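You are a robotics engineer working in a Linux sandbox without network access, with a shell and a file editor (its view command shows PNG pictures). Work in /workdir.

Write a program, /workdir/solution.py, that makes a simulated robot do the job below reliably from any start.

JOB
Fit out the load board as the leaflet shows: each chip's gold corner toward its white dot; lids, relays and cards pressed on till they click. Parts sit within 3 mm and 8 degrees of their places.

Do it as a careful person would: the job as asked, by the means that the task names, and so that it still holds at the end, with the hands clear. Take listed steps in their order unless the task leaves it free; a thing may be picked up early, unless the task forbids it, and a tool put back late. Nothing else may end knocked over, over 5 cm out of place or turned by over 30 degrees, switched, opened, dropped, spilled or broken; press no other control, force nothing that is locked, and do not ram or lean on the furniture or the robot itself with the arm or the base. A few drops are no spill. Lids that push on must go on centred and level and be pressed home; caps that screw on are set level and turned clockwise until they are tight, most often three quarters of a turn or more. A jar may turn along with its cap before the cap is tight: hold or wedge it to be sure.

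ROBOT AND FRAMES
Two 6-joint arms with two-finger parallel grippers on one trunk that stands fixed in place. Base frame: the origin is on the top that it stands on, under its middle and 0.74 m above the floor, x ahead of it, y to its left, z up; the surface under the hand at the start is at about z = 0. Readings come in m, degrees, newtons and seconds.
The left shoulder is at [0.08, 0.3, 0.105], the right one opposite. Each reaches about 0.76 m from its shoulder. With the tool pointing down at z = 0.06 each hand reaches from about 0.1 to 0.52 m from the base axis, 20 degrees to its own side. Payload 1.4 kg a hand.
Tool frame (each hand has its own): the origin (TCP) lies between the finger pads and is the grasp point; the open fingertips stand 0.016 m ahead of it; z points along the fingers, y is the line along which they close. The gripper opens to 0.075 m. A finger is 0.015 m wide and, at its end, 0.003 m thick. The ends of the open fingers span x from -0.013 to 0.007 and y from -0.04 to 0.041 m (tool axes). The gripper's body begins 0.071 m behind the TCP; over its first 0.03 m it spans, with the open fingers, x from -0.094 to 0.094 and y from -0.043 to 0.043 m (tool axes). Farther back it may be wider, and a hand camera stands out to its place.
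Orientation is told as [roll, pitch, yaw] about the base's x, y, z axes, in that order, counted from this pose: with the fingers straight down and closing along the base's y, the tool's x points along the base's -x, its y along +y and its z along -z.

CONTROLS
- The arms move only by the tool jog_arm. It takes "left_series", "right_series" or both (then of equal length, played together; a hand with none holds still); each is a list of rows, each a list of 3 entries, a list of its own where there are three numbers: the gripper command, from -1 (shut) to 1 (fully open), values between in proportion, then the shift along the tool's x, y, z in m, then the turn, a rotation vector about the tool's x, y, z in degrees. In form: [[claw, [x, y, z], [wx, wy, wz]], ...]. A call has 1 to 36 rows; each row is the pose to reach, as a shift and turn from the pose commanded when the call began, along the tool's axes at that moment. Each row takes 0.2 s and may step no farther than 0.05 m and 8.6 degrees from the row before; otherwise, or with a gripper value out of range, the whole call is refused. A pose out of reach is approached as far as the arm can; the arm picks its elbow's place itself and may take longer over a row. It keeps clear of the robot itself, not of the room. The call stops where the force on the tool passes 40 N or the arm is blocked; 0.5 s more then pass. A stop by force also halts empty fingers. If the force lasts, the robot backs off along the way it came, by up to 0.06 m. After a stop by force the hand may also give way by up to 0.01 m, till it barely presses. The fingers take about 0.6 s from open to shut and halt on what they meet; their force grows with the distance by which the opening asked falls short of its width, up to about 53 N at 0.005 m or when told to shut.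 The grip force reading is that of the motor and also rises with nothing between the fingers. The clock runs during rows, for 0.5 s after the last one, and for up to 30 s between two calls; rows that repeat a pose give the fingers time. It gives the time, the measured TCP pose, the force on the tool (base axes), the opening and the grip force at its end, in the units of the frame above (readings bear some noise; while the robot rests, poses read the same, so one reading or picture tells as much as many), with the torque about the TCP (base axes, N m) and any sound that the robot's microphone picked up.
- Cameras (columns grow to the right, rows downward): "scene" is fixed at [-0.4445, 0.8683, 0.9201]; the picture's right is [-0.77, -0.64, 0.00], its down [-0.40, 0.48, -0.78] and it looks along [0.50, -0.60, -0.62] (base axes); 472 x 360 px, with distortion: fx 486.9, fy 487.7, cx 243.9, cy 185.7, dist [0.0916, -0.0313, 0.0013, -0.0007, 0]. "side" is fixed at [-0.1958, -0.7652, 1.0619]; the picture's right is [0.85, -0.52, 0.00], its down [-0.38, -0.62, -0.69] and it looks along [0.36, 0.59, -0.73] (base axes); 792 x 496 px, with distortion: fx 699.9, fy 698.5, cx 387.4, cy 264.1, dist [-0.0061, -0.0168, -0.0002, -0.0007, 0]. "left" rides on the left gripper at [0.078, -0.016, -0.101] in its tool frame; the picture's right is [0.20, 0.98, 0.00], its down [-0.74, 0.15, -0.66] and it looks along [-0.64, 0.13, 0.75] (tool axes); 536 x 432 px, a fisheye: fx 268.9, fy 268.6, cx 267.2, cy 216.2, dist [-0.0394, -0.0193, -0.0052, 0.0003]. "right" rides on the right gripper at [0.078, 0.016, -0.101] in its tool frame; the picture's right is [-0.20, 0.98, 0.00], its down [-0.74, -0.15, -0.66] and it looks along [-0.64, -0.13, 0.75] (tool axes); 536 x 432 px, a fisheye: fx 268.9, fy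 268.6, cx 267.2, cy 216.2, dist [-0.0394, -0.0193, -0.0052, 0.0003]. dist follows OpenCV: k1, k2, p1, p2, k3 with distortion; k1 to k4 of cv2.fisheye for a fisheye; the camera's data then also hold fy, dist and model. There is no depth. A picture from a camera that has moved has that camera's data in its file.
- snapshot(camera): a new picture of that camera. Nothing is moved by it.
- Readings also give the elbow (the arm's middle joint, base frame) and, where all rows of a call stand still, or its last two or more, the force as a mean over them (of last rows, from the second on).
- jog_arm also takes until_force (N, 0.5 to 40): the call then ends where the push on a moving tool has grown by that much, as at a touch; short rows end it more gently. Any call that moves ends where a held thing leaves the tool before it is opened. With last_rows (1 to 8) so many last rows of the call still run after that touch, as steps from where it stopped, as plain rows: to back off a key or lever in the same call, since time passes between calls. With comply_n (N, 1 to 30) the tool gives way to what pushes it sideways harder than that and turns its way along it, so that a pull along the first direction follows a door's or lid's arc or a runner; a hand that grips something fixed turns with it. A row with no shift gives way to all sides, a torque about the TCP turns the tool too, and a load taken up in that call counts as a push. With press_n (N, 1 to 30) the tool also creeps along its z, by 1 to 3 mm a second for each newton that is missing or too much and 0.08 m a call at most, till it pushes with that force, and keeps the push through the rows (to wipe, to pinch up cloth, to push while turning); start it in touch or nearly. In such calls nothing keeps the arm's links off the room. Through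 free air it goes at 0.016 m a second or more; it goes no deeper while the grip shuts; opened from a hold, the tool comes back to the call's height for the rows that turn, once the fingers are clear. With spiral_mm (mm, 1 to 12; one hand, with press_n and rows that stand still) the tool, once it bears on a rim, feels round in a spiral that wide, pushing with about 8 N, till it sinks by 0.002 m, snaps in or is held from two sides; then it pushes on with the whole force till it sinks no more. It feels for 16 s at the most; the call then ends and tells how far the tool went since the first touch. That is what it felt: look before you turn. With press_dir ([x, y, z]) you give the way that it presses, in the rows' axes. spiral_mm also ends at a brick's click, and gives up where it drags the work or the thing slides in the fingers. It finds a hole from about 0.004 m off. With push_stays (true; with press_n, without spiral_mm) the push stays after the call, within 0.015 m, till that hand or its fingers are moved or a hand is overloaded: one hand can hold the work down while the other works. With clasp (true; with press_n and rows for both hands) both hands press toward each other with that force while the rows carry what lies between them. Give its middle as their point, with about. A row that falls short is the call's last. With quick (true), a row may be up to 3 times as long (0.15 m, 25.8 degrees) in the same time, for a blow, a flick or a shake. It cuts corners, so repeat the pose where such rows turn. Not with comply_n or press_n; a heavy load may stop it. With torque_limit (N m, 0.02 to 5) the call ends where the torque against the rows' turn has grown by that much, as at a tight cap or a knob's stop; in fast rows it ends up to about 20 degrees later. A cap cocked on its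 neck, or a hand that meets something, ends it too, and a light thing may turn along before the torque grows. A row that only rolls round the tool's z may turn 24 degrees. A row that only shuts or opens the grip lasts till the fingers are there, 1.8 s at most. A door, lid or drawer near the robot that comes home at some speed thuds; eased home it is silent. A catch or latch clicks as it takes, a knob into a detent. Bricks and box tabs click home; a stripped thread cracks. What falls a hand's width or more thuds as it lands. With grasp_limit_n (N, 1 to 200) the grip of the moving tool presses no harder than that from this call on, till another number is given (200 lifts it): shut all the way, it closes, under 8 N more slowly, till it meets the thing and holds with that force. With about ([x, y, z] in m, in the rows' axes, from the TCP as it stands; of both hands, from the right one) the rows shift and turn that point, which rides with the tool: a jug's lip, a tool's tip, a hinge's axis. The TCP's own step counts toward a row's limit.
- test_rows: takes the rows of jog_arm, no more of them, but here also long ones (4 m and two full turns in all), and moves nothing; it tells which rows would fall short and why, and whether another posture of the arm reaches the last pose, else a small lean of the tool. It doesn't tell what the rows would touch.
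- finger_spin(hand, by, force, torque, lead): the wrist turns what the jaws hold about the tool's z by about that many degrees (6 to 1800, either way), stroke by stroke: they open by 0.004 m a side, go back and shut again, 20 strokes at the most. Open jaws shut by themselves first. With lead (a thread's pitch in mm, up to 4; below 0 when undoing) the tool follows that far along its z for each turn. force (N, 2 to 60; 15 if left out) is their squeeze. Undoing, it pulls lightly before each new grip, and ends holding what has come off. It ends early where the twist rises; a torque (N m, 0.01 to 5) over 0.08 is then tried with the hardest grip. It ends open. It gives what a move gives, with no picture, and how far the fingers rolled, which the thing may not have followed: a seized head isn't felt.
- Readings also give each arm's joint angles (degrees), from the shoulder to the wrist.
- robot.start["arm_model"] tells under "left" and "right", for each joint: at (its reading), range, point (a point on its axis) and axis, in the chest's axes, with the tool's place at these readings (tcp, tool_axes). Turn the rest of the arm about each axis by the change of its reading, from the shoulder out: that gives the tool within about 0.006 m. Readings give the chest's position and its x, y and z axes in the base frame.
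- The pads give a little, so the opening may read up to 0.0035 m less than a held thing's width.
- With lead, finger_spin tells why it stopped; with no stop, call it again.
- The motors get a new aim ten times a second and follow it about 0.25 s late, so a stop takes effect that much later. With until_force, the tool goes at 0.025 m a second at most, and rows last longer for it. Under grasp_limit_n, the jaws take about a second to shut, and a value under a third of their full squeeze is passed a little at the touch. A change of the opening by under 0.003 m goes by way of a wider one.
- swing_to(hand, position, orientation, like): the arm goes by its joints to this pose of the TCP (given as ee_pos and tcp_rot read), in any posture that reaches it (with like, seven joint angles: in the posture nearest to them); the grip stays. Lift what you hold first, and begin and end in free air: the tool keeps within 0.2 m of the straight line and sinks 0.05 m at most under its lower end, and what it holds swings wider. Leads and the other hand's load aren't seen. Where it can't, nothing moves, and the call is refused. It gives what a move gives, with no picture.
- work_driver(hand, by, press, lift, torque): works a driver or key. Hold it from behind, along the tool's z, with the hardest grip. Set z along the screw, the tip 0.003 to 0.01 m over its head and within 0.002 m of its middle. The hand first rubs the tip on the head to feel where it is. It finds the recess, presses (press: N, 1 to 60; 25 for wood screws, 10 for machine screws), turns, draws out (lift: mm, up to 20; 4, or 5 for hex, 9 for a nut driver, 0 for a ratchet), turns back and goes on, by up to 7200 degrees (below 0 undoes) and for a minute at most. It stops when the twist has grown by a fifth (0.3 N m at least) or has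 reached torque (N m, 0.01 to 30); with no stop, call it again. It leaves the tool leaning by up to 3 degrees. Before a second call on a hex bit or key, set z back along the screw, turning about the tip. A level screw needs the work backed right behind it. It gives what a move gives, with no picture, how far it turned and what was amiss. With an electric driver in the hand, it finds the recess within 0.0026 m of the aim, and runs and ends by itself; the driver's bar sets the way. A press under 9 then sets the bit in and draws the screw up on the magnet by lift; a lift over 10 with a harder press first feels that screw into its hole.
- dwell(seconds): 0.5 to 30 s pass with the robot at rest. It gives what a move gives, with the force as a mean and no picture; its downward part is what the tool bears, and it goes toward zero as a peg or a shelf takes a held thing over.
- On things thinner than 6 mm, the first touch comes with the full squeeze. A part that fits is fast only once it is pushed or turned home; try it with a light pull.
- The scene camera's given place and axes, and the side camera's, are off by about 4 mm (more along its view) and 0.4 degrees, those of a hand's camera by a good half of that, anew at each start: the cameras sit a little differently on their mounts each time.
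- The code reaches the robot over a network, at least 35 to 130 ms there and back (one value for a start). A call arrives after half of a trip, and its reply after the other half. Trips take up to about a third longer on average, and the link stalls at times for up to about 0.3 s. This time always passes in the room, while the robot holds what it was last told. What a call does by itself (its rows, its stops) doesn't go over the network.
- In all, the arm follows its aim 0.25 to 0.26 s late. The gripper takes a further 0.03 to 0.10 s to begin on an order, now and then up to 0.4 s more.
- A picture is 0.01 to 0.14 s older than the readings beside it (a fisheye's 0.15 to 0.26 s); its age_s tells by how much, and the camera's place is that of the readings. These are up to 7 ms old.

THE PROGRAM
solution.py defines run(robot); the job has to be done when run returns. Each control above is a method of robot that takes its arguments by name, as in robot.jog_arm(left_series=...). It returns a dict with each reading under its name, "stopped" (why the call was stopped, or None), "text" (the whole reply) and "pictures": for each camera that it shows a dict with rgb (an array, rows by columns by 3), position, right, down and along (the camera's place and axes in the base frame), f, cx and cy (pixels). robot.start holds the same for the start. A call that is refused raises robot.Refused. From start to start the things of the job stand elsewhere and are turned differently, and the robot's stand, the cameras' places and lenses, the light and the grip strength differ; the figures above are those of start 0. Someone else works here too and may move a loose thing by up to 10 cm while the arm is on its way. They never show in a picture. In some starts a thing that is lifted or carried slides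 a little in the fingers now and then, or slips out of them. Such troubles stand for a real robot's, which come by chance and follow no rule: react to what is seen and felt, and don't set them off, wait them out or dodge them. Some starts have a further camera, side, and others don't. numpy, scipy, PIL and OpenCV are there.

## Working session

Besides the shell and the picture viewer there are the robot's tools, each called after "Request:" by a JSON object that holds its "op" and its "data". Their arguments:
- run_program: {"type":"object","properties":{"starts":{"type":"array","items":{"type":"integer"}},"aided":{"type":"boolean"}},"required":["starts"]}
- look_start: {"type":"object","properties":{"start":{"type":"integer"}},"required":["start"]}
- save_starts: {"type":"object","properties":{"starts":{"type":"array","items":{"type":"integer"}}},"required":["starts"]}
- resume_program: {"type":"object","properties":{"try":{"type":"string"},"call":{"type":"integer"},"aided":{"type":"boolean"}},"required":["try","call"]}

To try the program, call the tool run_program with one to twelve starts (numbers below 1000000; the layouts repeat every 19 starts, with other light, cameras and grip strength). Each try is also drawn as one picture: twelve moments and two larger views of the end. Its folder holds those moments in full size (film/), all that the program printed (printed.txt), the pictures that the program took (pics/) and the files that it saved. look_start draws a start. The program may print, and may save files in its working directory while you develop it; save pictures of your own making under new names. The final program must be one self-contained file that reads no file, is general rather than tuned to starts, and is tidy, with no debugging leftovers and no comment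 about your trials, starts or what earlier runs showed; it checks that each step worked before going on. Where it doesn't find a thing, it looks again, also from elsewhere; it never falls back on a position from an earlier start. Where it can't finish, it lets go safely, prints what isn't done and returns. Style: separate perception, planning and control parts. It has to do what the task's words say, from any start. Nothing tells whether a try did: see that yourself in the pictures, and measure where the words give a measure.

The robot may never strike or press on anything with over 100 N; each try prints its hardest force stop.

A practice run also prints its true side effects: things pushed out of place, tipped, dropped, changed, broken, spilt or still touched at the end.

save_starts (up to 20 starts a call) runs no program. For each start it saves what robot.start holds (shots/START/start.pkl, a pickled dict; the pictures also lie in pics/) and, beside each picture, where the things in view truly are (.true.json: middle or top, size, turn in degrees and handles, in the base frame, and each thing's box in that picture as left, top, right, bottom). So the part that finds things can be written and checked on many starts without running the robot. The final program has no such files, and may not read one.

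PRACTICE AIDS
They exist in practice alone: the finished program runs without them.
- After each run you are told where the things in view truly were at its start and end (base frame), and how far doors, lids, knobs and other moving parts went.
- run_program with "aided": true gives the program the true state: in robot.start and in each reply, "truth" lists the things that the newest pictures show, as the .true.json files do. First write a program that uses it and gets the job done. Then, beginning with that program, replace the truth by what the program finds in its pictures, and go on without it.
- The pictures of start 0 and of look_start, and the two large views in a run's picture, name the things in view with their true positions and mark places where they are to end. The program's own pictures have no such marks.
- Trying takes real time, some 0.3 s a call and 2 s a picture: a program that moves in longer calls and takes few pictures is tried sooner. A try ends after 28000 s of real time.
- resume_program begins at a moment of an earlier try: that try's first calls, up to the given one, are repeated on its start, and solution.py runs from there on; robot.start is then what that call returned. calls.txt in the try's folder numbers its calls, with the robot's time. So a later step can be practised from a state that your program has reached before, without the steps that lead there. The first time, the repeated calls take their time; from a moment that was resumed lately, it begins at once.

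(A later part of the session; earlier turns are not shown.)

```bash
cd /workdir; cat src/d_view.py src/e_calibration.py src/f_search.py
```

```text
from c_kit import *


# ======================================================================================================================
# Perception: pictures and the poses of known shapes in them
# ======================================================================================================================

GRIPPER_ROW = 305
IMAGE_CIRCLE = 256

Fit = namedtuple("Fit", "pose information support count")
Prior = namedtuple("Prior", "pose frame spread")
Edges = namedtuple("Edges", "points pixels normals offsets strengths apart")


def lookup(image, pixels, interpolation=cv2.INTER_LINEAR):
    """The image's values at an array of pixels of any shape."""
    count = pixels.size // 2
    flat = np.zeros((count // 1024 + 1) * 1024 * 2, np.float32)
    flat[:2 * count] = pixels.ravel()
    values = cv2.remap(image, flat.reshape(-1, 1024, 2), None, interpolation)
    return values.reshape(-1, *image.shape[2:])[:count].reshape(*pixels.shape[:-1], *image.shape[2:])


class View:
    """A hand camera's picture, with the arm's state at the time."""

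    def __init__(self, picture, hand, joints, swing_side, opening):
        self.rgb = np.ascontiguousarray(picture["rgb"])
        self.focal, self.centre = np.array([picture["f"], picture["fy"]]), np.array([picture["cx"], picture["cy"]])
        self.distortion = picture["dist"]
        self.hand, self.joints, self.swing_side, self.opening = hand, joints, swing_side, opening
        self.tool = self.camera = self.to_camera = self.zones = self.table_colour = None

    def locate(self, tool, mount):
        """Sets where the picture was taken from, and marks what the gripper covers."""
        self.tool, self.camera = tool, tool @ mount
        self.to_camera = invert(self.camera)
        self.zones = np.ones(self.rgb.shape[:2], np.uint8)
        cv2.circle(self.zones, tuple(self.centre.round().astype(int)), IMAGE_CIRCLE, 0, -1)
        self.zones[:3] = self.zones[GRIPPER_ROW:] = 1
        for side, mark in ((-1, 2), (1, 4)):
            finger = np.zeros_like(self.zones)
            for piece in FINGER_PIECES:
                pixels = self.project(apply(tool, finger_points(piece, side, self.opening)))
                cv2.fillConvexPoly(finger, cv2.convexHull(pixels.round().astype(np.int32)), mark)
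            self.zones |= cv2.dilate(finger, np.ones((7, 7), np.uint8))

    @property
    def eye(self):
        return self.camera[:3, 3]

    def project(self, points):
        local = apply(self.to_camera, points)
        aside = np.hypot(local[..., 0], local[..., 1]) + 1e-9
        angle = np.minimum(np.arctan2(aside, local[..., 2]), 1.3)
        square, (k1, k2, k3, k4) = angle * angle, self.distortion
        scale = angle * (1 + square * (k1 + square * (k2 + square * (k3 + square * k4)))) / aside
        return local[..., :2] * scale[..., None] * self.focal + self.centre

    def pixel_size(self, points):
        return norm(points - self.eye) / self.focal[0]

    def zone_at(self, pixels):
        columns = np.clip(pixels[..., 0].round().astype(int), 0, self.zones.shape[1] - 1)
        return self.zones[np.clip(pixels[..., 1].round().astype(int), 0, self.zones.shape[0] - 1), columns]

    def shows(self, points, held=False):
        """Which points the gripper leaves in sight; of a held thing, the fingers hide little."""
        zone = self.zone_at(self.project(points))
        if not held:
            return zone == 0
        local, eye = apply(invert(self.tool), points), apply(invert(self.tool), self.eye)
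        hidden = zone & 1 > 0
        for side, mark in ((-1, 2), (1, 4)):
            behind = (side * local[:, 1] > self.opening / 2 - 1.5) | (side * eye[1] > self.opening / 2 - 1)
            hidden |= (zone & mark > 0) & (local[:, 0] < 9) & behind
        return ~hidden


def visible_edges(view, shape, place, others=(), held=False):
    """The shape's edge points in sight: points and tangents in its own frame, and which are drawn lines."""
    eye = apply(invert(place), view.eye)
    points, tangents, drawn = shape.edges(eye)
    world = apply(place, points)
    keep = np.flatnonzero(view.shows(world, held) & (norm(np.cross(tangents, unit(points - eye))) > 0.3))
    keep = keep[~shape.blocks(eye, points[keep])]
    for other, other_place in others:
        back = invert(other_place)
        keep = keep[~other.blocks(apply(back, view.eye), apply(back, world[keep]), 0.985, 0.6)]
    return points[keep], tangents[keep], drawn[keep]


def image_normals(view, place, points, tangents):
    pixels = view.project(apply(place, points))
    along = unit(view.project(apply(place, points + 0.1 * tangents)) - pixels)
    return pixels, np.c_[-along[:, 1], along[:, 0]]


def stand_apart(points, tangents, pixels, normals, least=2.8):
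    """Which edge points have no other edge running close beside them in the picture."""
    pairs = cKDTree(pixels).query_pairs(least + 1.5, output_type="ndarray")
    first, second = np.vstack([pairs, pairs[:, ::-1]]).T
    close = ((abs(np.sum((pixels[second] - pixels[first]) * normals[first], 1)) < least)
             & (abs(np.sum(normals[first] * normals[second], 1)) > 0.6)
             & (norm(np.cross(points[second] - points[first], tangents[first])) > 1))
    return ~np.isin(np.arange(len(points)), first[close])


def find_edges(view, place, samples, reach):
    """Searches across each edge point for the three clearest steps in the picture."""
    points, tangents, drawn = samples
    pixels, normals = image_normals(view, place, points, tangents)
    steps = np.arange(-reach - 3, reach + 3.01, 0.5)
    across = pixels[:, None] + normals[:, None] * steps[:, None]
    along = normals[:, None, ::-1] * (1, -1)
    profiles = lookup(view.rgb, np.stack([across - along, across, across + along]), cv2.INTER_CUBIC).mean(0)
    response = norm(gaussian_filter1d(profiles, 1.6, axis=1, order=1)) * 2 / np.sqrt(3)
    if drawn.any():
        grey = profiles[drawn].mean(2)
        response[drawn] = np.maximum(0, gaussian_filter1d(grey, 2, axis=1) - gaussian_filter1d(grey, 4, axis=1))
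    before, here, after = response[:, 5:-7], response[:, 6:-6], response[:, 7:-5]
    offsets = steps[6:-6] + 0.25 * (before - after) / np.minimum(before - 2 * here + after, -1e-9)
    strengths = np.where((here > before) & (here >= after) & (here > 1.2), here, 0)
    best = np.argsort(-strengths, 1)[:, :3]
    strengths, offsets = np.take_along_axis(strengths, best, 1), np.take_along_axis(offsets, best, 1)
    offsets[strengths <= 0.2 * strengths[:, :1]] = 99
    return Edges(points, pixels, normals, offsets, strengths, stand_apart(points, tangents, pixels, normals))


def edge_jacobian(view, place, points, normals):
    """How far each edge point moves across its edge for a twist of the shape."""
    moved = view.project(apply(place, points + np.vstack([np.zeros(3), 0.01 * np.eye(3)])[:, None]))
    gradient = np.sum((moved[1:] - moved[0]) * normals, 2).T / 0.01
    return np.c_[gradient, np.cross(points, gradient)]


def prior_terms(prior, place):
    """The prior's weighted residual and its derivative by a twist of the shape."""
    weights = 1 / (np.asarray(prior.spread) * TWIST_UNITS)
    into = invert(prior.frame) @ place
    return weights * to_twist(into @ invert(prior.pose) @ prior.frame), weights[:, None] * adjoint(into)


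def refine(views, shape, place, prior, others=(), held=False, reaches=(4, 2.5, 2)):
    """Fits a shape's edges to those in the pictures, starting near its pose."""
    fit = Fit(place, np.zeros((6, 6)), 0.0, 0)
    for reach in reaches:
        samples = [(view, visible_edges(view, shape, place, others, held)) for view in views]
        found = [(view, find_edges(view, place, seen, reach)) for view, seen in samples if len(seen[0]) > 3]
        if not found:
            break
        jacobian = np.vstack([edge_jacobian(view, place, edges.points, edges.normals) for view, edges in found])
        edges = Edges(*map(np.concatenate, zip(*[edges for _, edges in found])))
        prior_residual, prior_jacobian = prior_terms(prior, place)
        twist, rows = np.zeros(6), np.arange(len(jacobian))
        for scale in reach * np.array([0.7, 0.55, 0.45, 0.35, 0.3, 0.25]):
            nearest = abs(edges.offsets - (jacobian @ twist)[:, None]).argmin(1)
            offsets, strengths = edges.offsets[rows, nearest], edges.strengths[rows, nearest]
            residual = offsets - jacobian @ twist
            weights = 2 * strengths ** 2 / (strengths ** 2 + 9) / (1 + (residual / scale) ** 2) ** 2
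            weights *= np.where(edges.apart, 1, 0.15) * (offsets < 50)
            information = jacobian.T @ (jacobian * weights[:, None])
            twist = np.linalg.solve(information + prior_jacobian.T @ prior_jacobian,
                                    jacobian.T @ (weights * np.minimum(offsets, 50)) - prior_jacobian.T @ prior_residual)
        place = place @ from_twist(twist)
        support = np.average(np.exp(-(residual / 0.9) ** 2), weights=np.where(edges.apart, 1, 0.3))
        fit = Fit(place, information, support, len(rows))
    return fit
from d_view import *


# ======================================================================================================================
# Perception: where the hands truly are
# ======================================================================================================================

# An arm's errors: camera mount (a twist), joint offsets, sag of four joints, play of the first joint, base (a twist).
MOUNT, OFFSETS, SAG, PLAY, BASE = slice(0, 6), slice(6, 12), slice(12, 16), 16, slice(17, 23)
ERROR_MEANS = np.array([0.0] * 12 + [0.3, 0.05, 0.65, -0.5] + [-0.1] + [0, 0, 0, 0, -0.8, 0])
ERROR_SPREADS = np.array([1.8, 1.6, 3.0, 0.25, 0.25, 0.25] + [0.6, 0.7, 1.0, 2.6, 2.2, 2.6] + [0.3, 0.6, 0.5, 0.4] + [0.05]
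                         + [8, 8, 2.5, 0.3, 0.4, 0.01])
BOARD_SPREADS = np.array([20, 20, 0.08])
POSE_NOISE = np.array([0.3, 0.3, 0.3, 0.08, 0.08, 0.08]) * TWIST_UNITS

Sighting = namedtuple("Sighting", "hand joints swing_side seen weights")


def error_basis(joints, swing_side):
    """How the joints' offsets, sag and play add to their readings."""
    lean = sum(joints[1:4]) - 180
    pitch_load, roll_load = -sin(lean) * cos(joints[4]), sin(joints[4]) * cos(lean)
    elbow_load = sin(joints[1] + joints[2] - FOREARM_BEND) + 0.3 * pitch_load
    loads = (sin(joints[1]) + 0.6 * elbow_load, elbow_load, pitch_load, roll_load)
    return np.c_[np.eye(6), np.eye(6)[:, 1:5] * loads, np.eye(6)[:, 0] * swing_side]


def whitening(information, extra_covariance):
    covariance = np.linalg.inv(information + 1e-6 * np.eye(6)) + extra_covariance
    return np.linalg.inv(np.linalg.cholesky((covariance + covariance.T) / 2))


class Calibration:
    """Learns both arms' errors, and the board's place, from pictures of the board and of the fingers."""

    def __init__(self, mounts):
        self.given_mounts = mounts
        self.errors = {hand: ERROR_MEANS.copy() for hand in SIDES}
        self.columns = {hand: slice(index * len(ERROR_MEANS), (index + 1) * len(ERROR_MEANS))
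                        for index, hand in enumerate(SIDES)}
        self.spreads = np.r_[ERROR_SPREADS, ERROR_SPREADS, BOARD_SPREADS]
        self.covariance = np.diag(self.spreads ** 2)
        self.board = None
        self.sightings, self.finger_sightings = [], {}

    def mount(self, hand):
        return self.given_mounts[hand] @ from_twist(self.errors[hand][MOUNT] * TWIST_UNITS)

    def _base_error(self, hand):
        base = pose(position=arm_base(hand))
        return base @ from_twist(self.errors[hand][BASE] * TWIST_UNITS) @ invert(base)

    def _joint_errors(self, hand, joints, swing_side):
        return error_basis(joints, swing_side) @ self.errors[hand][OFFSETS.start:BASE.start]

    def tool(self, hand, joints, swing_side=0.0):
        """The tool's true pose at these joint readings."""
        return self._base_error(hand) @ forward_kinematics(hand, joints + self._joint_errors(hand, joints, swing_side))

    def joints(self, hand, tool):
        """The joint readings at which the tool truly has this pose, the first joint's play aside."""
        true = inverse_kinematics(hand, invert(self._base_error(hand)) @ tool)
        guess = true - self.errors[hand][OFFSETS]
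        return true - self._joint_errors(hand, guess, 0.0)

    def locate(self, view):
        view.locate(self.tool(view.hand, view.joints, view.swing_side), self.mount(view.hand))
        return view

    def camera_jacobian(self, hand, joints, swing_side=0.0):
        """The camera's pose, and its twist in the world's axes for each of the arm's errors."""
        camera = self.tool(hand, joints, swing_side) @ self.mount(hand)
        twists = joint_twists(hand, joints + self._joint_errors(hand, joints, swing_side))
        return camera, np.c_[adjoint(camera) * TWIST_UNITS, twists @ error_basis(joints, swing_side),
                             adjoint(pose(position=arm_base(hand))) * TWIST_UNITS]

    def _board_jacobian(self, hand, joints, swing_side):
        """The camera's pose, and its twist against the board for each of the unknowns."""
        camera, twists = self.camera_jacobian(hand, joints, swing_side)
        jacobian = np.zeros((6, len(self.spreads)))
        jacobian[:, self.columns[hand]] = adjoint(invert(self.board)) @ twists
        jacobian[:, -3:] = -np.eye(6)[:, [0, 1, 5]]
        return camera, jacobian

    def doubt(self, view):
        """The covariance of the twist by which the board may appear off in a view."""
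        jacobian = self._board_jacobian(view.hand, view.joints, view.swing_side)[1]
        noise = adjoint(invert(self.board) @ view.camera) * POSE_NOISE * 3
        return jacobian @ self.covariance @ jacobian.T + noise @ noise.T

    def knows(self, hand):
        return sum(sighting.hand == hand for sighting in self.sightings) >= 3

    def add_board(self, view, fit):
        seen = view.to_camera @ fit.pose
        noise = adjoint(invert(seen)) * POSE_NOISE
        self.sightings.append(Sighting(view.hand, view.joints, view.swing_side, seen,
                                       whitening(fit.information, noise @ noise.T)))
        self.solve()

    def add_fingers(self, hand, fit):
        """Takes a fit of the fingers, made with the present mount and with the tool at the origin."""
        noise = np.diag((np.array([0.15] * 3 + [0.1] * 3) * TWIST_UNITS) ** 2)
        self.finger_sightings[hand] = invert(self.mount(hand)) @ fit.pose, whitening(fit.information, noise)
        self.solve()

    def _residuals(self):
        for sighting in self.sightings:
            camera, jacobian = self._board_jacobian(sighting.hand, sighting.joints, sighting.swing_side)
            yield sighting.weights @ to_twist(invert(self.board) @ camera @ sighting.seen), sighting.weights @ jacobian
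        for hand, (seen, weights) in self.finger_sightings.items():
            jacobian = np.zeros((6, len(self.spreads)))
            jacobian[:, self.columns[hand]][:, MOUNT] = adjoint(self.mount(hand)) * TWIST_UNITS
            yield weights @ to_twist(self.mount(hand) @ seen), weights @ jacobian

    def solve(self):
        stiffness = self.spreads ** -2
        for attempt in range(6):
            normal = np.diag(stiffness)
            gradient = stiffness * np.concatenate([self.errors[hand] - ERROR_MEANS for hand in SIDES] + [np.zeros(3)])
            for residual, jacobian in self._residuals():
                weight = 1 / (1 + residual @ residual / 40) if attempt or len(self.sightings) > 16 else 1.0
                normal += weight * jacobian.T @ jacobian
                gradient += weight * jacobian.T @ residual
            self.covariance = np.linalg.inv(normal)
            step = -self.covariance @ gradient
            for hand, own in self.columns.items():
                self.errors[hand] = self.errors[hand] + step[own]
            if self.board is not None:
                self.board = self.board @ from_twist([step[-3], step[-2], 0, 0, 0, step[-1]])
            if step @ normal @ step < 2:
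                break
from e_calibration import *


# ======================================================================================================================
# Perception: colours, and the search for a shape of a given colour
# ======================================================================================================================

TABLE_RGB = np.array([100.0, 126.0, 155.0])

# Ranges of log(B / R), log(G * G / (R * B)) and brightness, in a picture balanced so that the table shows as above.
COLOURS = {
    "table": ((0.31, 0.66), (-0.14, 0.20), (0.42, 1.6)),
    "green": ((-0.10, 0.95), (0.22, 3.0), (0.2, 1.6)),
    "tan": ((-0.64, -0.06), (-0.18, 0.38), (0.5, 2.0)),
    "blue": ((0.70, 3.0), (-0.55, 0.12), (0.3, 2.0)),
    "black": ((-0.25, 0.38), (-0.35, 0.22), (-1.0, 0.55)),
    "white": ((-0.18, 0.27), (-0.22, 0.14), (0.5, 3.0)),
    "grey": ((0.02, 0.31), (-0.22, 0.10), (0.42, 1.3)),
    "orange": ((-3.0, -0.62), (-0.48, 0.42), (0.3, 3.0)),
    "yellow": ((-3.0, -0.45), (0.42, 3.0), (0.4, 3.0)),
    "gold": ((-3.0, -0.35), (-0.55, 3.0), (0.5, 3.0)),
    "red": ((-3.0, -0.25), (-3.0, -0.50), (0.3, 3.0)),
}
COLOUR_SOFTNESS = (0.10, 0.12, 0.12)


def table_colour(view):
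    """The colour that the table has in this picture, or None if too little of it shows."""
    spots = lattice(np.arange(-450, 451, 15), np.arange(-450, 451, 15), [0]) + (*view.eye[:2], 0)
    colours = lookup(view.rgb, view.project(spots[view.shows(spots)])) + 4.0
    blueness = np.log(colours[:, 2] / colours[:, 0])
    bluish = (blueness > 0.22) & (blueness < 0.8) & (colours[:, 2] > 1.05 * colours[:, 1]) & (colours[:, 2] > 70)
    return np.median(colours[bluish], 0) if bluish.sum() > 60 else None


def likeness(view, colour, rgb):
    """How well pixels of the view go with a named colour, from 0 to 1."""
    balanced = (rgb + np.float32(4)) * (TABLE_RGB / view.table_colour).astype(np.float32)
    red, green, blue = np.moveaxis(np.log(balanced), -1, 0)
    measures = (blue - red, 2 * green - red - blue, balanced.max(-1) / np.float32(TABLE_RGB.max()))
    return np.max([np.prod([np.clip(np.minimum(measure - low, high - measure) / softness + 0.5, 0, 1)
                            for measure, (low, high), softness in zip(measures, COLOURS[name], COLOUR_SOFTNESS)], 0)
                   for name in colour.split(" or ")], 0)


def evidence(view, colour, middle, radius, blur):
    """Colour likeness and gradient tensor in a window round a point, and the window's corner."""
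    half = int(1.15 * radius / view.pixel_size(middle)) + 10
    corner = np.clip(view.project(middle).astype(int) - half, 0, np.array(view.rgb.shape[1::-1]) - 8)
    window = view.rgb[corner[1]:corner[1] + 2 * half, corner[0]:corner[0] + 2 * half]
    smooth = cv2.GaussianBlur(window.astype(np.float32), (0, 0), 0.6 * blur)
    across, down = cv2.Sobel(smooth, -1, 1, 0) / 8, cv2.Sobel(smooth, -1, 0, 1) / 8
    tensor = np.dstack([(across * across).mean(2), (across * down).mean(2), (down * down).mean(2)])
    return cv2.GaussianBlur(likeness(view, colour, smooth), (0, 0), 0.5 * blur), tensor, corner


def match_scores(view, shape, colour, places, offsets, others=(), held=False, blur=1.3):
    """How well the shape fits the picture at each place, moved by each offset, and how much of it is in sight."""
    middle = apply(places[0], shape.middle())
    moves = (view.project(middle + offsets) - view.project(middle))[:, None]
    like, tensor, corner = evidence(view, colour, middle, shape.radius() + norm(offsets).max() + 6, blur)
    scores, counts = np.zeros((len(places), len(offsets))), np.zeros(len(places))
    for index, place in enumerate(places):
        points, tangents, _ = visible_edges(view, shape, place, others, held)
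        if len(points) < 12:
            continue
        points, tangents = points[::1 + len(points) // 130], tangents[::1 + len(points) // 130]
        eye = apply(invert(place), view.eye)
        aside = unit(np.cross(tangents, points - eye)) * 1.4 * blur * view.pixel_size(middle)
        ahead, behind = (shape.blocks(eye, points + side * aside, np.inf, 0.0) for side in (1, -1))
        outline = ahead != behind
        if outline.sum() < 6:
            continue
        inward = (aside * np.where(ahead, 1, -1)[:, None])[outline]
        inside, outside = (lookup(like, view.project(apply(place, points[outline] + side * inward)) - corner + moves)
                           for side in (1, -1))
        pixels, normals = image_normals(view, place, points, tangents)
        xx, xy, yy = np.moveaxis(lookup(tensor, pixels - corner + moves), -1, 0)
        across = np.maximum(0, xx * normals[:, 0] ** 2 + 2 * xy * normals.prod(1) + yy * normals[:, 1] ** 2)
        across, along = np.sqrt(across), np.sqrt(np.maximum(0, xx + yy - across))
        sharpness = (np.maximum(0, across - along) / (across + 2)).mean(1)
        scores[index] = inside.mean(1) - 0.7 * outside.mean(1) + sharpness
        counts[index] = len(points)
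    return scores, counts


def search(views, shape, colour, places, offsets, others=(), held=False, blur=1.3, keep=1):
    """The best few of the places, each moved by its best offset, as pairs of score and pose."""
    scores, counts = zip(*[match_scores(view, shape, colour, places, offsets, others, held, blur) for view in views])
    shares = np.minimum(np.array(counts), 40)[..., None]
    scores = (np.array(scores) * shares).sum(0) / np.maximum(shares.sum(0), 20)
    return [(scores[index].max(), pose(position=offsets[scores[index].argmax()]) @ places[index])
            for index in np.argsort(-scores.max(1))[:keep]]


def flat_offsets(reach, step):
    offsets = lattice(np.arange(-reach, reach + 0.01, step), np.arange(-reach, reach + 0.01, step), [0])
    return offsets[norm(offsets) <= 1.1 * reach]


def turned_about(place, point, turn):
    """The pose turned, in the world's axes, about a point."""
    return pose(position=point) @ turn @ pose(position=-np.asarray(point)) @ place
```

```bash
cd /workdir; cat src/g_finder.py src/h_terrain.py
```

```text
from f_search import *


# ======================================================================================================================
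# Perception: finding the board, the tray and the parts
# ======================================================================================================================

MAP_STEP = 4
MAP_CELLS = lattice(np.arange(-80, 760, MAP_STEP), np.arange(-800, 1000, MAP_STEP), [0]).reshape(210, 450, 3)
SIGHT = 560.0
GOOD_MATCH, FAIR_MATCH = 1.75, 1.5

BOARD_HOPS = [from_twist(sign * step * TWIST_UNITS) for step in np.diag([4, 4, 7, 2.5, 4, 1.8]) for sign in (-1, 1)]

Match = namedtuple("Match", "quality pose")
NO_MATCH = Match(0.0, None)


def fit_fingers(views, mount):
    """Fits the open fingers in several pictures of one hand, with the tool at the origin."""
    fixed = [copy.copy(view) for view in views]
    for view in fixed:
        view.locate(np.eye(4), mount)
        view.zones &= 1
    return refine(fixed, FINGERS, np.eye(4), Prior(np.eye(4), mount, (3, 3, 4, 0.2, 0.2, 0.2)),
                  reaches=(14, 9, 6, 4, 2.5, 2))


def colour_map(views, colour, height):
    """How much the table's cells show a colour at a height, over all pictures."""
    total, weights = np.zeros(MAP_CELLS.shape[:2]), np.zeros(MAP_CELLS.shape[:2])
    for view in views:
        distances = norm(MAP_CELLS - view.eye)
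        near = distances < SIGHT
        pixels = view.project(MAP_CELLS[near] + (0, 0, height))
        weight = (view.zone_at(pixels) == 0) * (SIGHT / distances[near]) ** 2
        total[near] += weight * likeness(view, colour, lookup(view.rgb, pixels))
        weights[near] += weight
    return total / np.maximum(weights, 1)


def blob_spots(colours, size_x, size_y, count, allowed=True):
    """The spots where a patch of about this size stands out most from what is round it."""
    inner, outer = (tuple(int(factor * size / MAP_STEP) | 1 for size in (size_y, size_x)) for factor in (1, 2))
    response = cv2.GaussianBlur(cv2.blur(colours, inner) - 0.8 * cv2.blur(colours, outer), (0, 0), 1) * allowed
    peaks = np.argwhere((response == cv2.dilate(response, np.ones(inner[::-1], np.uint8))) & (response > 0.1))
    peaks = peaks[np.argsort(-response[tuple(peaks.T)])[:count]]
    return MAP_CELLS[tuple(peaks.T)]


def best_views(views, point, radius, count):
    """The pictures that show most of a spot from nearest by."""
    spots = point + flat_offsets(radius, radius / 2)
    ranked = sorted(((view.shows(spots).mean() ** 2 / norm(point - view.eye) ** 2, index)
                     for index, view in enumerate(views)), reverse=True)
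    return [views[index] for worth, index in ranked[:count] if worth > max(0.15 * ranked[0][0], 0.25 / SIGHT ** 2)]


def board_outline(grow):
    corners = np.array([(-1, -1), (1, -1), (1, 1), (-1, 1), (-1, -1)]) * (BOARD_SIZE / 2 + grow)
    return np.vstack([np.linspace((*start, 0), (*end, 0), 14, endpoint=False) for start, end in zip(corners, corners[1:])])


def spot_board(view, guess, covariance):
    """Draws twists of the board from a covariance, and narrows them down to one that lays it on the picture's green."""
    green, generator = likeness(view, "green", view.rgb), np.random.default_rng(0)
    stiffness, mean = np.linalg.inv(covariance), np.zeros(6)
    covariance = 2 * covariance
    for margin in (18, 15, 12, 9, 7, 5, 4, 3, 3):
        twists = generator.multivariate_normal(mean, covariance, 700)
        points = np.stack([board_outline(-margin), board_outline(margin)])
        turned = np.einsum("nij,skj->snki", Rotation.from_rotvec(twists[:, 3:]).as_matrix(), points)
        pixels = view.project(apply(guess, turned + twists[:, None, :3]))
        blurred = cv2.GaussianBlur(green, (0, 0), 0.5 * margin / view.pixel_size(guess[:3, 3]))
        within, without = lookup(blurred, pixels)
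        scores = np.where((view.zone_at(pixels) == 0).all(0), within - without, 0.3).mean(1)
        best = twists[np.argsort(0.002 * np.sum(twists @ stiffness * twists, 1) - scores)[:35]]
        mean, covariance = best.mean(0), 1.5 * np.cov(best.T) + 0.05 * covariance
    return guess @ from_twist(mean)


def sight_board(view, guess, covariance, others=()):
    """Fits the board in one picture, in which it appears off by a twist of that covariance; None unless it fits well."""
    prior = Prior(guess, guess, 3 + 3 * np.sqrt(np.diag(covariance)) / TWIST_UNITS)

    def fitted(place):
        return refine([view], BOARD, place, prior, others, reaches=(5, 3.5, 2.5, 2))

    def best(*fits):
        return max(fits, key=lambda fit: fit.support)

    fit = fitted(guess)
    if fit.support < 0.84:
        fit = best(fit, fitted(spot_board(view, guess, covariance)))
    for hop in BOARD_HOPS * 2:
        if fit.support < 0.84:
            fit = best(fit, fitted(fit.pose @ hop))
    return fit if fit.support > 0.72 and fit.count > 120 else None


def judge(views, shape, colour, place, spread, others=(), held=False):
    """Refines a rough pose, which may be off by about the spread in the world's axes, and rates the result."""
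    prior = Prior(place, pose(position=apply(place, shape.middle())), spread)
    return rate(views, shape, colour, refine(views, shape, place, prior, others, held), others, held)


def rate(views, shape, colour, fit, others=(), held=False):
    score = search(views, shape, colour, [fit.pose], np.zeros((1, 3)), others, held)[0][0]
    return Match((score + fit.support) * min(1, fit.count / 40), fit.pose)


def better(*matches):
    return max(matches, key=lambda match: match.quality, default=NO_MATCH)


def find_tray(views, board):
    """The tray lies near the board; its pockets tell its front from its back."""
    near_board = norm(MAP_CELLS - board[:3, 3]) < 420
    best = NO_MATCH
    for spot in blob_spots(colour_map(views, "grey", TRAY_TOP), 170, 150, 3, near_board):
        seen_in = best_views(views, spot, 80, 3)
        if seen_in:
            places = [pose(position=spot) @ turn_z(heading) for heading in range(-45, 46, 3)]
            rough = search(seen_in, TRAY, "grey", places, flat_offsets(36, 3), blur=2.0)[0][1]
            best = better(best, *[judge(seen_in, TRAY, "grey", rough @ turn_z(heading), (5, 5, 1, 0.4, 0.4, 3))
                                  for heading in (0, 180)])
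    return best


def lying_poses(kind, lies, spot, floor):
    """The poses in which a part may lie at a spot, coarsely."""
    for lie in lies:
        upright = abs(lie[2, 2]) > 0.99
        headings = [0] if upright and kind.symmetry == ROUND else range(0, 360 // kind.symmetry if upright else 360, 12)
        for heading in headings:
            yield resting(kind, turn_z(heading) @ lie, spot[0], spot[1], floor)


def nearby_poses(kind, place, turns, leans=(0,), rises=(0,)):
    middle = apply(place, kind.shape.middle())
    return [shift(z=rise) @ turned_about(place, middle, turn_z(turn) @ turn_x(roll) @ turn_y(lean))
            for turn, roll, lean, rise in lattice(turns, leans, leans, rises)]


def track(kind, views, place, reach, others=()):
    """Finds a part again near where it was."""
    turns = (0,) if kind.symmetry == ROUND else (-8, -4, 0, 4, 8)
    rough = search(views, kind.shape, kind.colour, nearby_poses(kind, place, turns), flat_offsets(reach, reach / 6), others)
    flat = max(abs(place[2, :3] @ lie[2, :3]) for lie in kind.lies) > cos(2.5)
    spread = (4, 4, 1, 0.7, 0.7, 4) if flat else (4, 4, 2, 4, 4, 4)
    return judge(views, kind.shape, kind.colour, rough[0][1], spread, others)


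def find_at(kind, views, spot, floor, others=(), thorough=False):
    """The likeliest pose of a part near a spot; a thorough search also tries the rarer ways to lie."""
    views = best_views(views, spot + (0, 0, floor + 10), kind.shape.radius(), 3)
    if not views:
        return NO_MATCH
    lies = kind.lies if thorough else kind.lies[:3 if "relay" in kind.name else 1]
    rough = search(views, kind.shape, kind.colour, list(lying_poses(kind, lies, spot, floor)), flat_offsets(14, 2),
                   others, blur=1.8, keep=5 if thorough else 3)
    return better(*[track(kind, views, place, 3, others) for score, place in rough if score > max(0.4, 0.8 * rough[0][0])])


def find_leaning(kind, views, match, others=()):
    """Tries whether a part that fits badly when flat is propped up on something."""
    views = best_views(views, apply(match.pose, kind.shape.middle()), kind.shape.radius(), 3)
    for lean, rises, reach in ((16, (3, 9), 12), (6, (-2, 2), 5)):
        if views and match.quality < GOOD_MATCH + 0.4:
            places = nearby_poses(kind, match.pose, (-lean * 0.7, 0, lean * 0.7), (-lean, 0, lean), rises)
            rough = search(views, kind.shape, kind.colour, places, flat_offsets(reach, reach / 5), others,
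                           blur=1.3 + lean / 20, keep=5)
            best = better(*[judge(views, kind.shape, kind.colour, place, (5, 5, 4, 8, 8, 8), others) for _, place in rough])
            match = best if best.quality > match.quality + 0.05 else match
    return match


def find_on_tray(kind, views, tray, others=()):
    """Looks for parts in their own places on the tray."""
    matches = []
    for home in kind.homes:
        seen_in = best_views(views, apply(tray @ home, kind.shape.middle()), kind.shape.radius(), 3)
        if seen_in:
            places = [tray @ shift(z=rise) @ home for rise in ((0,) if kind is CHIP else (-2, 0, 2))]
            score, place = search(seen_in, kind.shape, kind.colour, places, flat_offsets(3, 1), others)[0]
            if score > 0.35:
                matches.append(judge(seen_in, kind.shape, kind.colour, place, (2, 2, 1.5, 1.5, 1.5, 3), others))
    return matches


def inside(shape, place, points, margin=0.0):
    """Which points lie over or under the shape."""
    local = apply(invert(place), points)[..., :2]
    return (abs(local - shape.middle()[:2]) < np.ptp(shape.vertices(), axis=0)[:2] / 2 + margin).all(-1)


def distinct(kind, matches, others):
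    """The matches from the best on, without those where a better one or a known part of that build is."""
    chosen, taken = [], [apply(place, shape.middle()) for shape, place in others if shape is kind.shape]
    for match in sorted(matches, key=lambda match: -match.quality):
        if match.pose is not None:
            middle = apply(match.pose, kind.shape.middle())
            if all(norm(middle - other) > 0.75 * kind.shape.radius() for other in taken):
                chosen.append(match)
                taken.append(middle)
    return chosen


def find_parts(kind, views, board, tray, area, count, others=(), thorough=False):
    """The best matches for loose parts of a kind in an area, at most count of them and none where a known one is."""
    matches = find_on_tray(kind, views, tray, others) if tray is not None else []
    fixtures = [(BOARD, board, BOARD_TOP)] + [(TRAY, tray, TRAY_TOP)] * (tray is not None)
    height = apply(resting(kind, kind.lies[0], 0, 0), kind.shape.vertices())[:, 2].max() * 0.8
    size, colour = 1.15 * kind.shape.radius(), kind.colour.split(" or ")[0]
    on_table = ~np.any([inside(shape, place, MAP_CELLS, -4) for shape, place, _ in fixtures], 0)
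    spots = [(spot, 0.0) for spot in blob_spots(colour_map(views, colour, height) * on_table, size, size,
                                                count + (14 if thorough else 6), area)]
    for shape, place, top in fixtures * thorough:
        spots += [(spot, top) for spot in blob_spots(colour_map(views, colour, top + height), size, size, 5,
                                                     inside(shape, place, MAP_CELLS))]
    for spot, floor in spots:
        if sum(match.quality > GOOD_MATCH for match in distinct(kind, matches, others)) >= count:
            break
        match = find_at(kind, views, spot, floor, others, thorough)
        propped = any(inside(shape, place, spot, kind.shape.radius()) for shape, place, _ in fixtures)
        if match.quality > 0.8 and propped and (thorough or "card" in kind.name):
            match = find_leaning(kind, views, match, others)
        matches.append(match)
    return distinct(kind, matches, others)[:count]
from g_finder import *


# ======================================================================================================================
# Perception: what is in the way
# ======================================================================================================================

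HULL_LEVELS = np.array([2.0, 8, 15, 24, 34, 46, 60, 75])
UNKNOWN_HEIGHT = 85.0
LEAFLET_SLOPE = 1.9
BASE_PLATE, POST_FOOT_HEIGHT = (50, 114), 46.0


def silhouette(view, things, grow):
    """A mask of the pixels that the given things cover."""
    mask = np.zeros(view.zones.shape, np.uint8)
    for shape, place in things:
        for corners in shape.corners:
            around = np.vstack([corners, (corners[:, None] + corners[None, ::3]).reshape(-1, 3) / 2])
            pixels = view.project(apply(place, around))
            if (norm(pixels - view.centre) < IMAGE_CIRCLE).any():
                cv2.fillConvexPoly(mask, cv2.convexHull(pixels.round().astype(np.int32)), 1)
    return cv2.dilate(mask, np.ones((2 * grow + 1,) * 2, np.uint8))


def leaflet_heights(paper):
    """Each leaflet leans back from its foot, the straight front edge of a large patch of paper."""
    heights = np.zeros(paper.shape)
    rows, columns = np.indices(paper.shape)
    count, labels = cv2.connectedComponents(cv2.morphologyEx(paper.astype(np.uint8), cv2.MORPH_OPEN, np.ones((9, 9))))
    for patch in (labels == label for label in range(1, count)):
        across = np.flatnonzero(patch.any(0))
        front = patch.argmax(0)[across]
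        if len(across) > 30:
            slope = np.clip(np.median(front[25:] - front[:-25]) / 25, -0.4, 0.4)
            offset = np.median(front - slope * across)
            foot = across[abs(front - offset - slope * across) < 3]
            depth = rows - offset - slope * columns
            along = columns + slope * depth
            within = (along > foot.min(initial=999) - 1.5) & (along < foot.max(initial=0) + 1.5)
            heights = np.maximum(heights, within * LEAFLET_SLOPE * MAP_STEP * (depth + 1))
    return heights


class Surroundings:
    """Carves out the room over the table: a point seen against the bare table is free."""

    def __init__(self):
        self.free = np.zeros((len(HULL_LEVELS), *MAP_CELLS.shape[:2]), np.float32)
        self.taken, self.seen = np.zeros_like(self.free), np.zeros(MAP_CELLS.shape[:2], bool)

    def add(self, view, known):
        table = likeness(view, "table", cv2.GaussianBlur(view.rgb, (0, 0), 0.8)) > 0.5
        verdict = np.select([view.zones > 0, table, silhouette(view, known, 3) == 0], [0, 1, 2], 3).astype(np.uint8)
        distances = norm(MAP_CELLS - view.eye)
        near = distances < 620
        weights = (400 / distances[near]) ** 2
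        for level, height in reversed(list(enumerate(HULL_LEVELS))):
            seen = lookup(verdict, view.project(MAP_CELLS[near] + (0, 0, height)), cv2.INTER_NEAREST)
            self.free[level][near] += weights * (seen == 1)
            self.taken[level][near] += weights * (seen == 2)
        self.seen[near] |= seen > 0

    def bare(self):
        """The cells that are known to be bare table."""
        return self.free[0] > self.taken[0]

    def open_area(self):
        """The cells with a fair share of bare table round them."""
        return cv2.blur(self.bare().astype(np.float32), (21, 21)) > 0.2

    def heights(self, board):
        blocked = (self.taken > 4.0 * self.free) | ~self.seen
        heights = np.where(blocked.all(0), UNKNOWN_HEIGHT, np.r_[0, HULL_LEVELS[1:]][blocked.argmin(0)])
        heights *= cv2.morphologyEx(blocked[0].astype(np.uint8), cv2.MORPH_OPEN, np.ones((2, 2), np.uint8))
        rows, columns = np.nonzero(cv2.erode(self.bare().astype(np.uint8), np.ones((5, 5), np.uint8)))
        on_table = np.zeros(heights.shape, bool)
        on_table[max(0, rows.min() - 1):, max(0, columns.min() - 1):columns.max() + 2] = True
        for hand in SIDES:
            heights[(abs(MAP_CELLS - arm_base(hand))[..., :2] < BASE_PLATE).all(-1)] = 0
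        by_post = norm(MAP_CELLS) < 75
        heights[by_post] = np.minimum(heights[by_post], POST_FOOT_HEIGHT)
        behind = MAP_CELLS[..., 0] - board[0, 3]
        paper = (self.taken[0] > self.free[0]) & on_table & (behind > 150) & (behind < 370)
        return np.maximum(heights * on_table, leaflet_heights(paper))


def assumed_heights():
    """A cautious guess at the surroundings, before they have been seen."""
    return np.maximum(70.0, LEAFLET_SLOPE * (MAP_CELLS[..., 0] - 430))


class Terrain:
    """The height of everything on the table, in cells of a millimetre."""

    def __init__(self, heights, things):
        size = np.array(heights.shape[::-1]) * MAP_STEP
        self.origin = MAP_CELLS[0, 0, :2] - (MAP_STEP - 1) / 2
        self.maps = {0: cv2.resize((4 * heights).astype(np.int16), tuple(size), interpolation=cv2.INTER_NEAREST)}
        solids = [apply(place, corners) for shape, place in things for corners in shape.corners]
        drawn = np.zeros_like(self.maps[0])
        for corners in sorted(solids, key=lambda corners: corners[:, 2].max()):
            outline = cv2.convexHull((8 * (corners[:, :2] - self.origin)[:, ::-1]).round().astype(np.int32))
            cv2.fillConvexPoly(drawn, outline, int(4 * corners[:, 2].max()), shift=3)
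        np.maximum(self.maps[0], drawn, out=self.maps[0])

    def height(self, points, margin=0):
        """The greatest height within a margin of each point."""
        if margin not in self.maps:
            self.maps[margin] = cv2.dilate(self.maps[0], np.ones((2 * margin + 1,) * 2, np.uint8))
        cells = np.clip((points[..., :2] - self.origin + 0.5).astype(int), 0, np.array(self.maps[0].shape) - 1)
        return self.maps[margin][cells[..., 0], cells[..., 1]] / 4

    def clearance(self, points, margin):
        return (points[..., 2] - self.height(points, margin)).min(-1)


def free_spots(surroundings, terrain, board, count):
    """Spots of bare table with room round them, spread out from the board."""
    bare = cv2.erode(surroundings.bare().astype(np.uint8), np.ones((19, 19), np.uint8))
    spots = MAP_CELLS[::3, ::3][bare[::3, ::3] > 0]
    spots = spots[(terrain.height(spots, 42) < 3) & (terrain.height(spots, 80) < 50) & (spots[:, 0] > 90)]
    chosen = []
    for spot in spots[np.argsort(norm(spots - board[:3, 3]))]:
        if len(chosen) < count and all(norm(spot - other) > 70 for other in chosen):
            chosen.append(spot)
    return chosen
```

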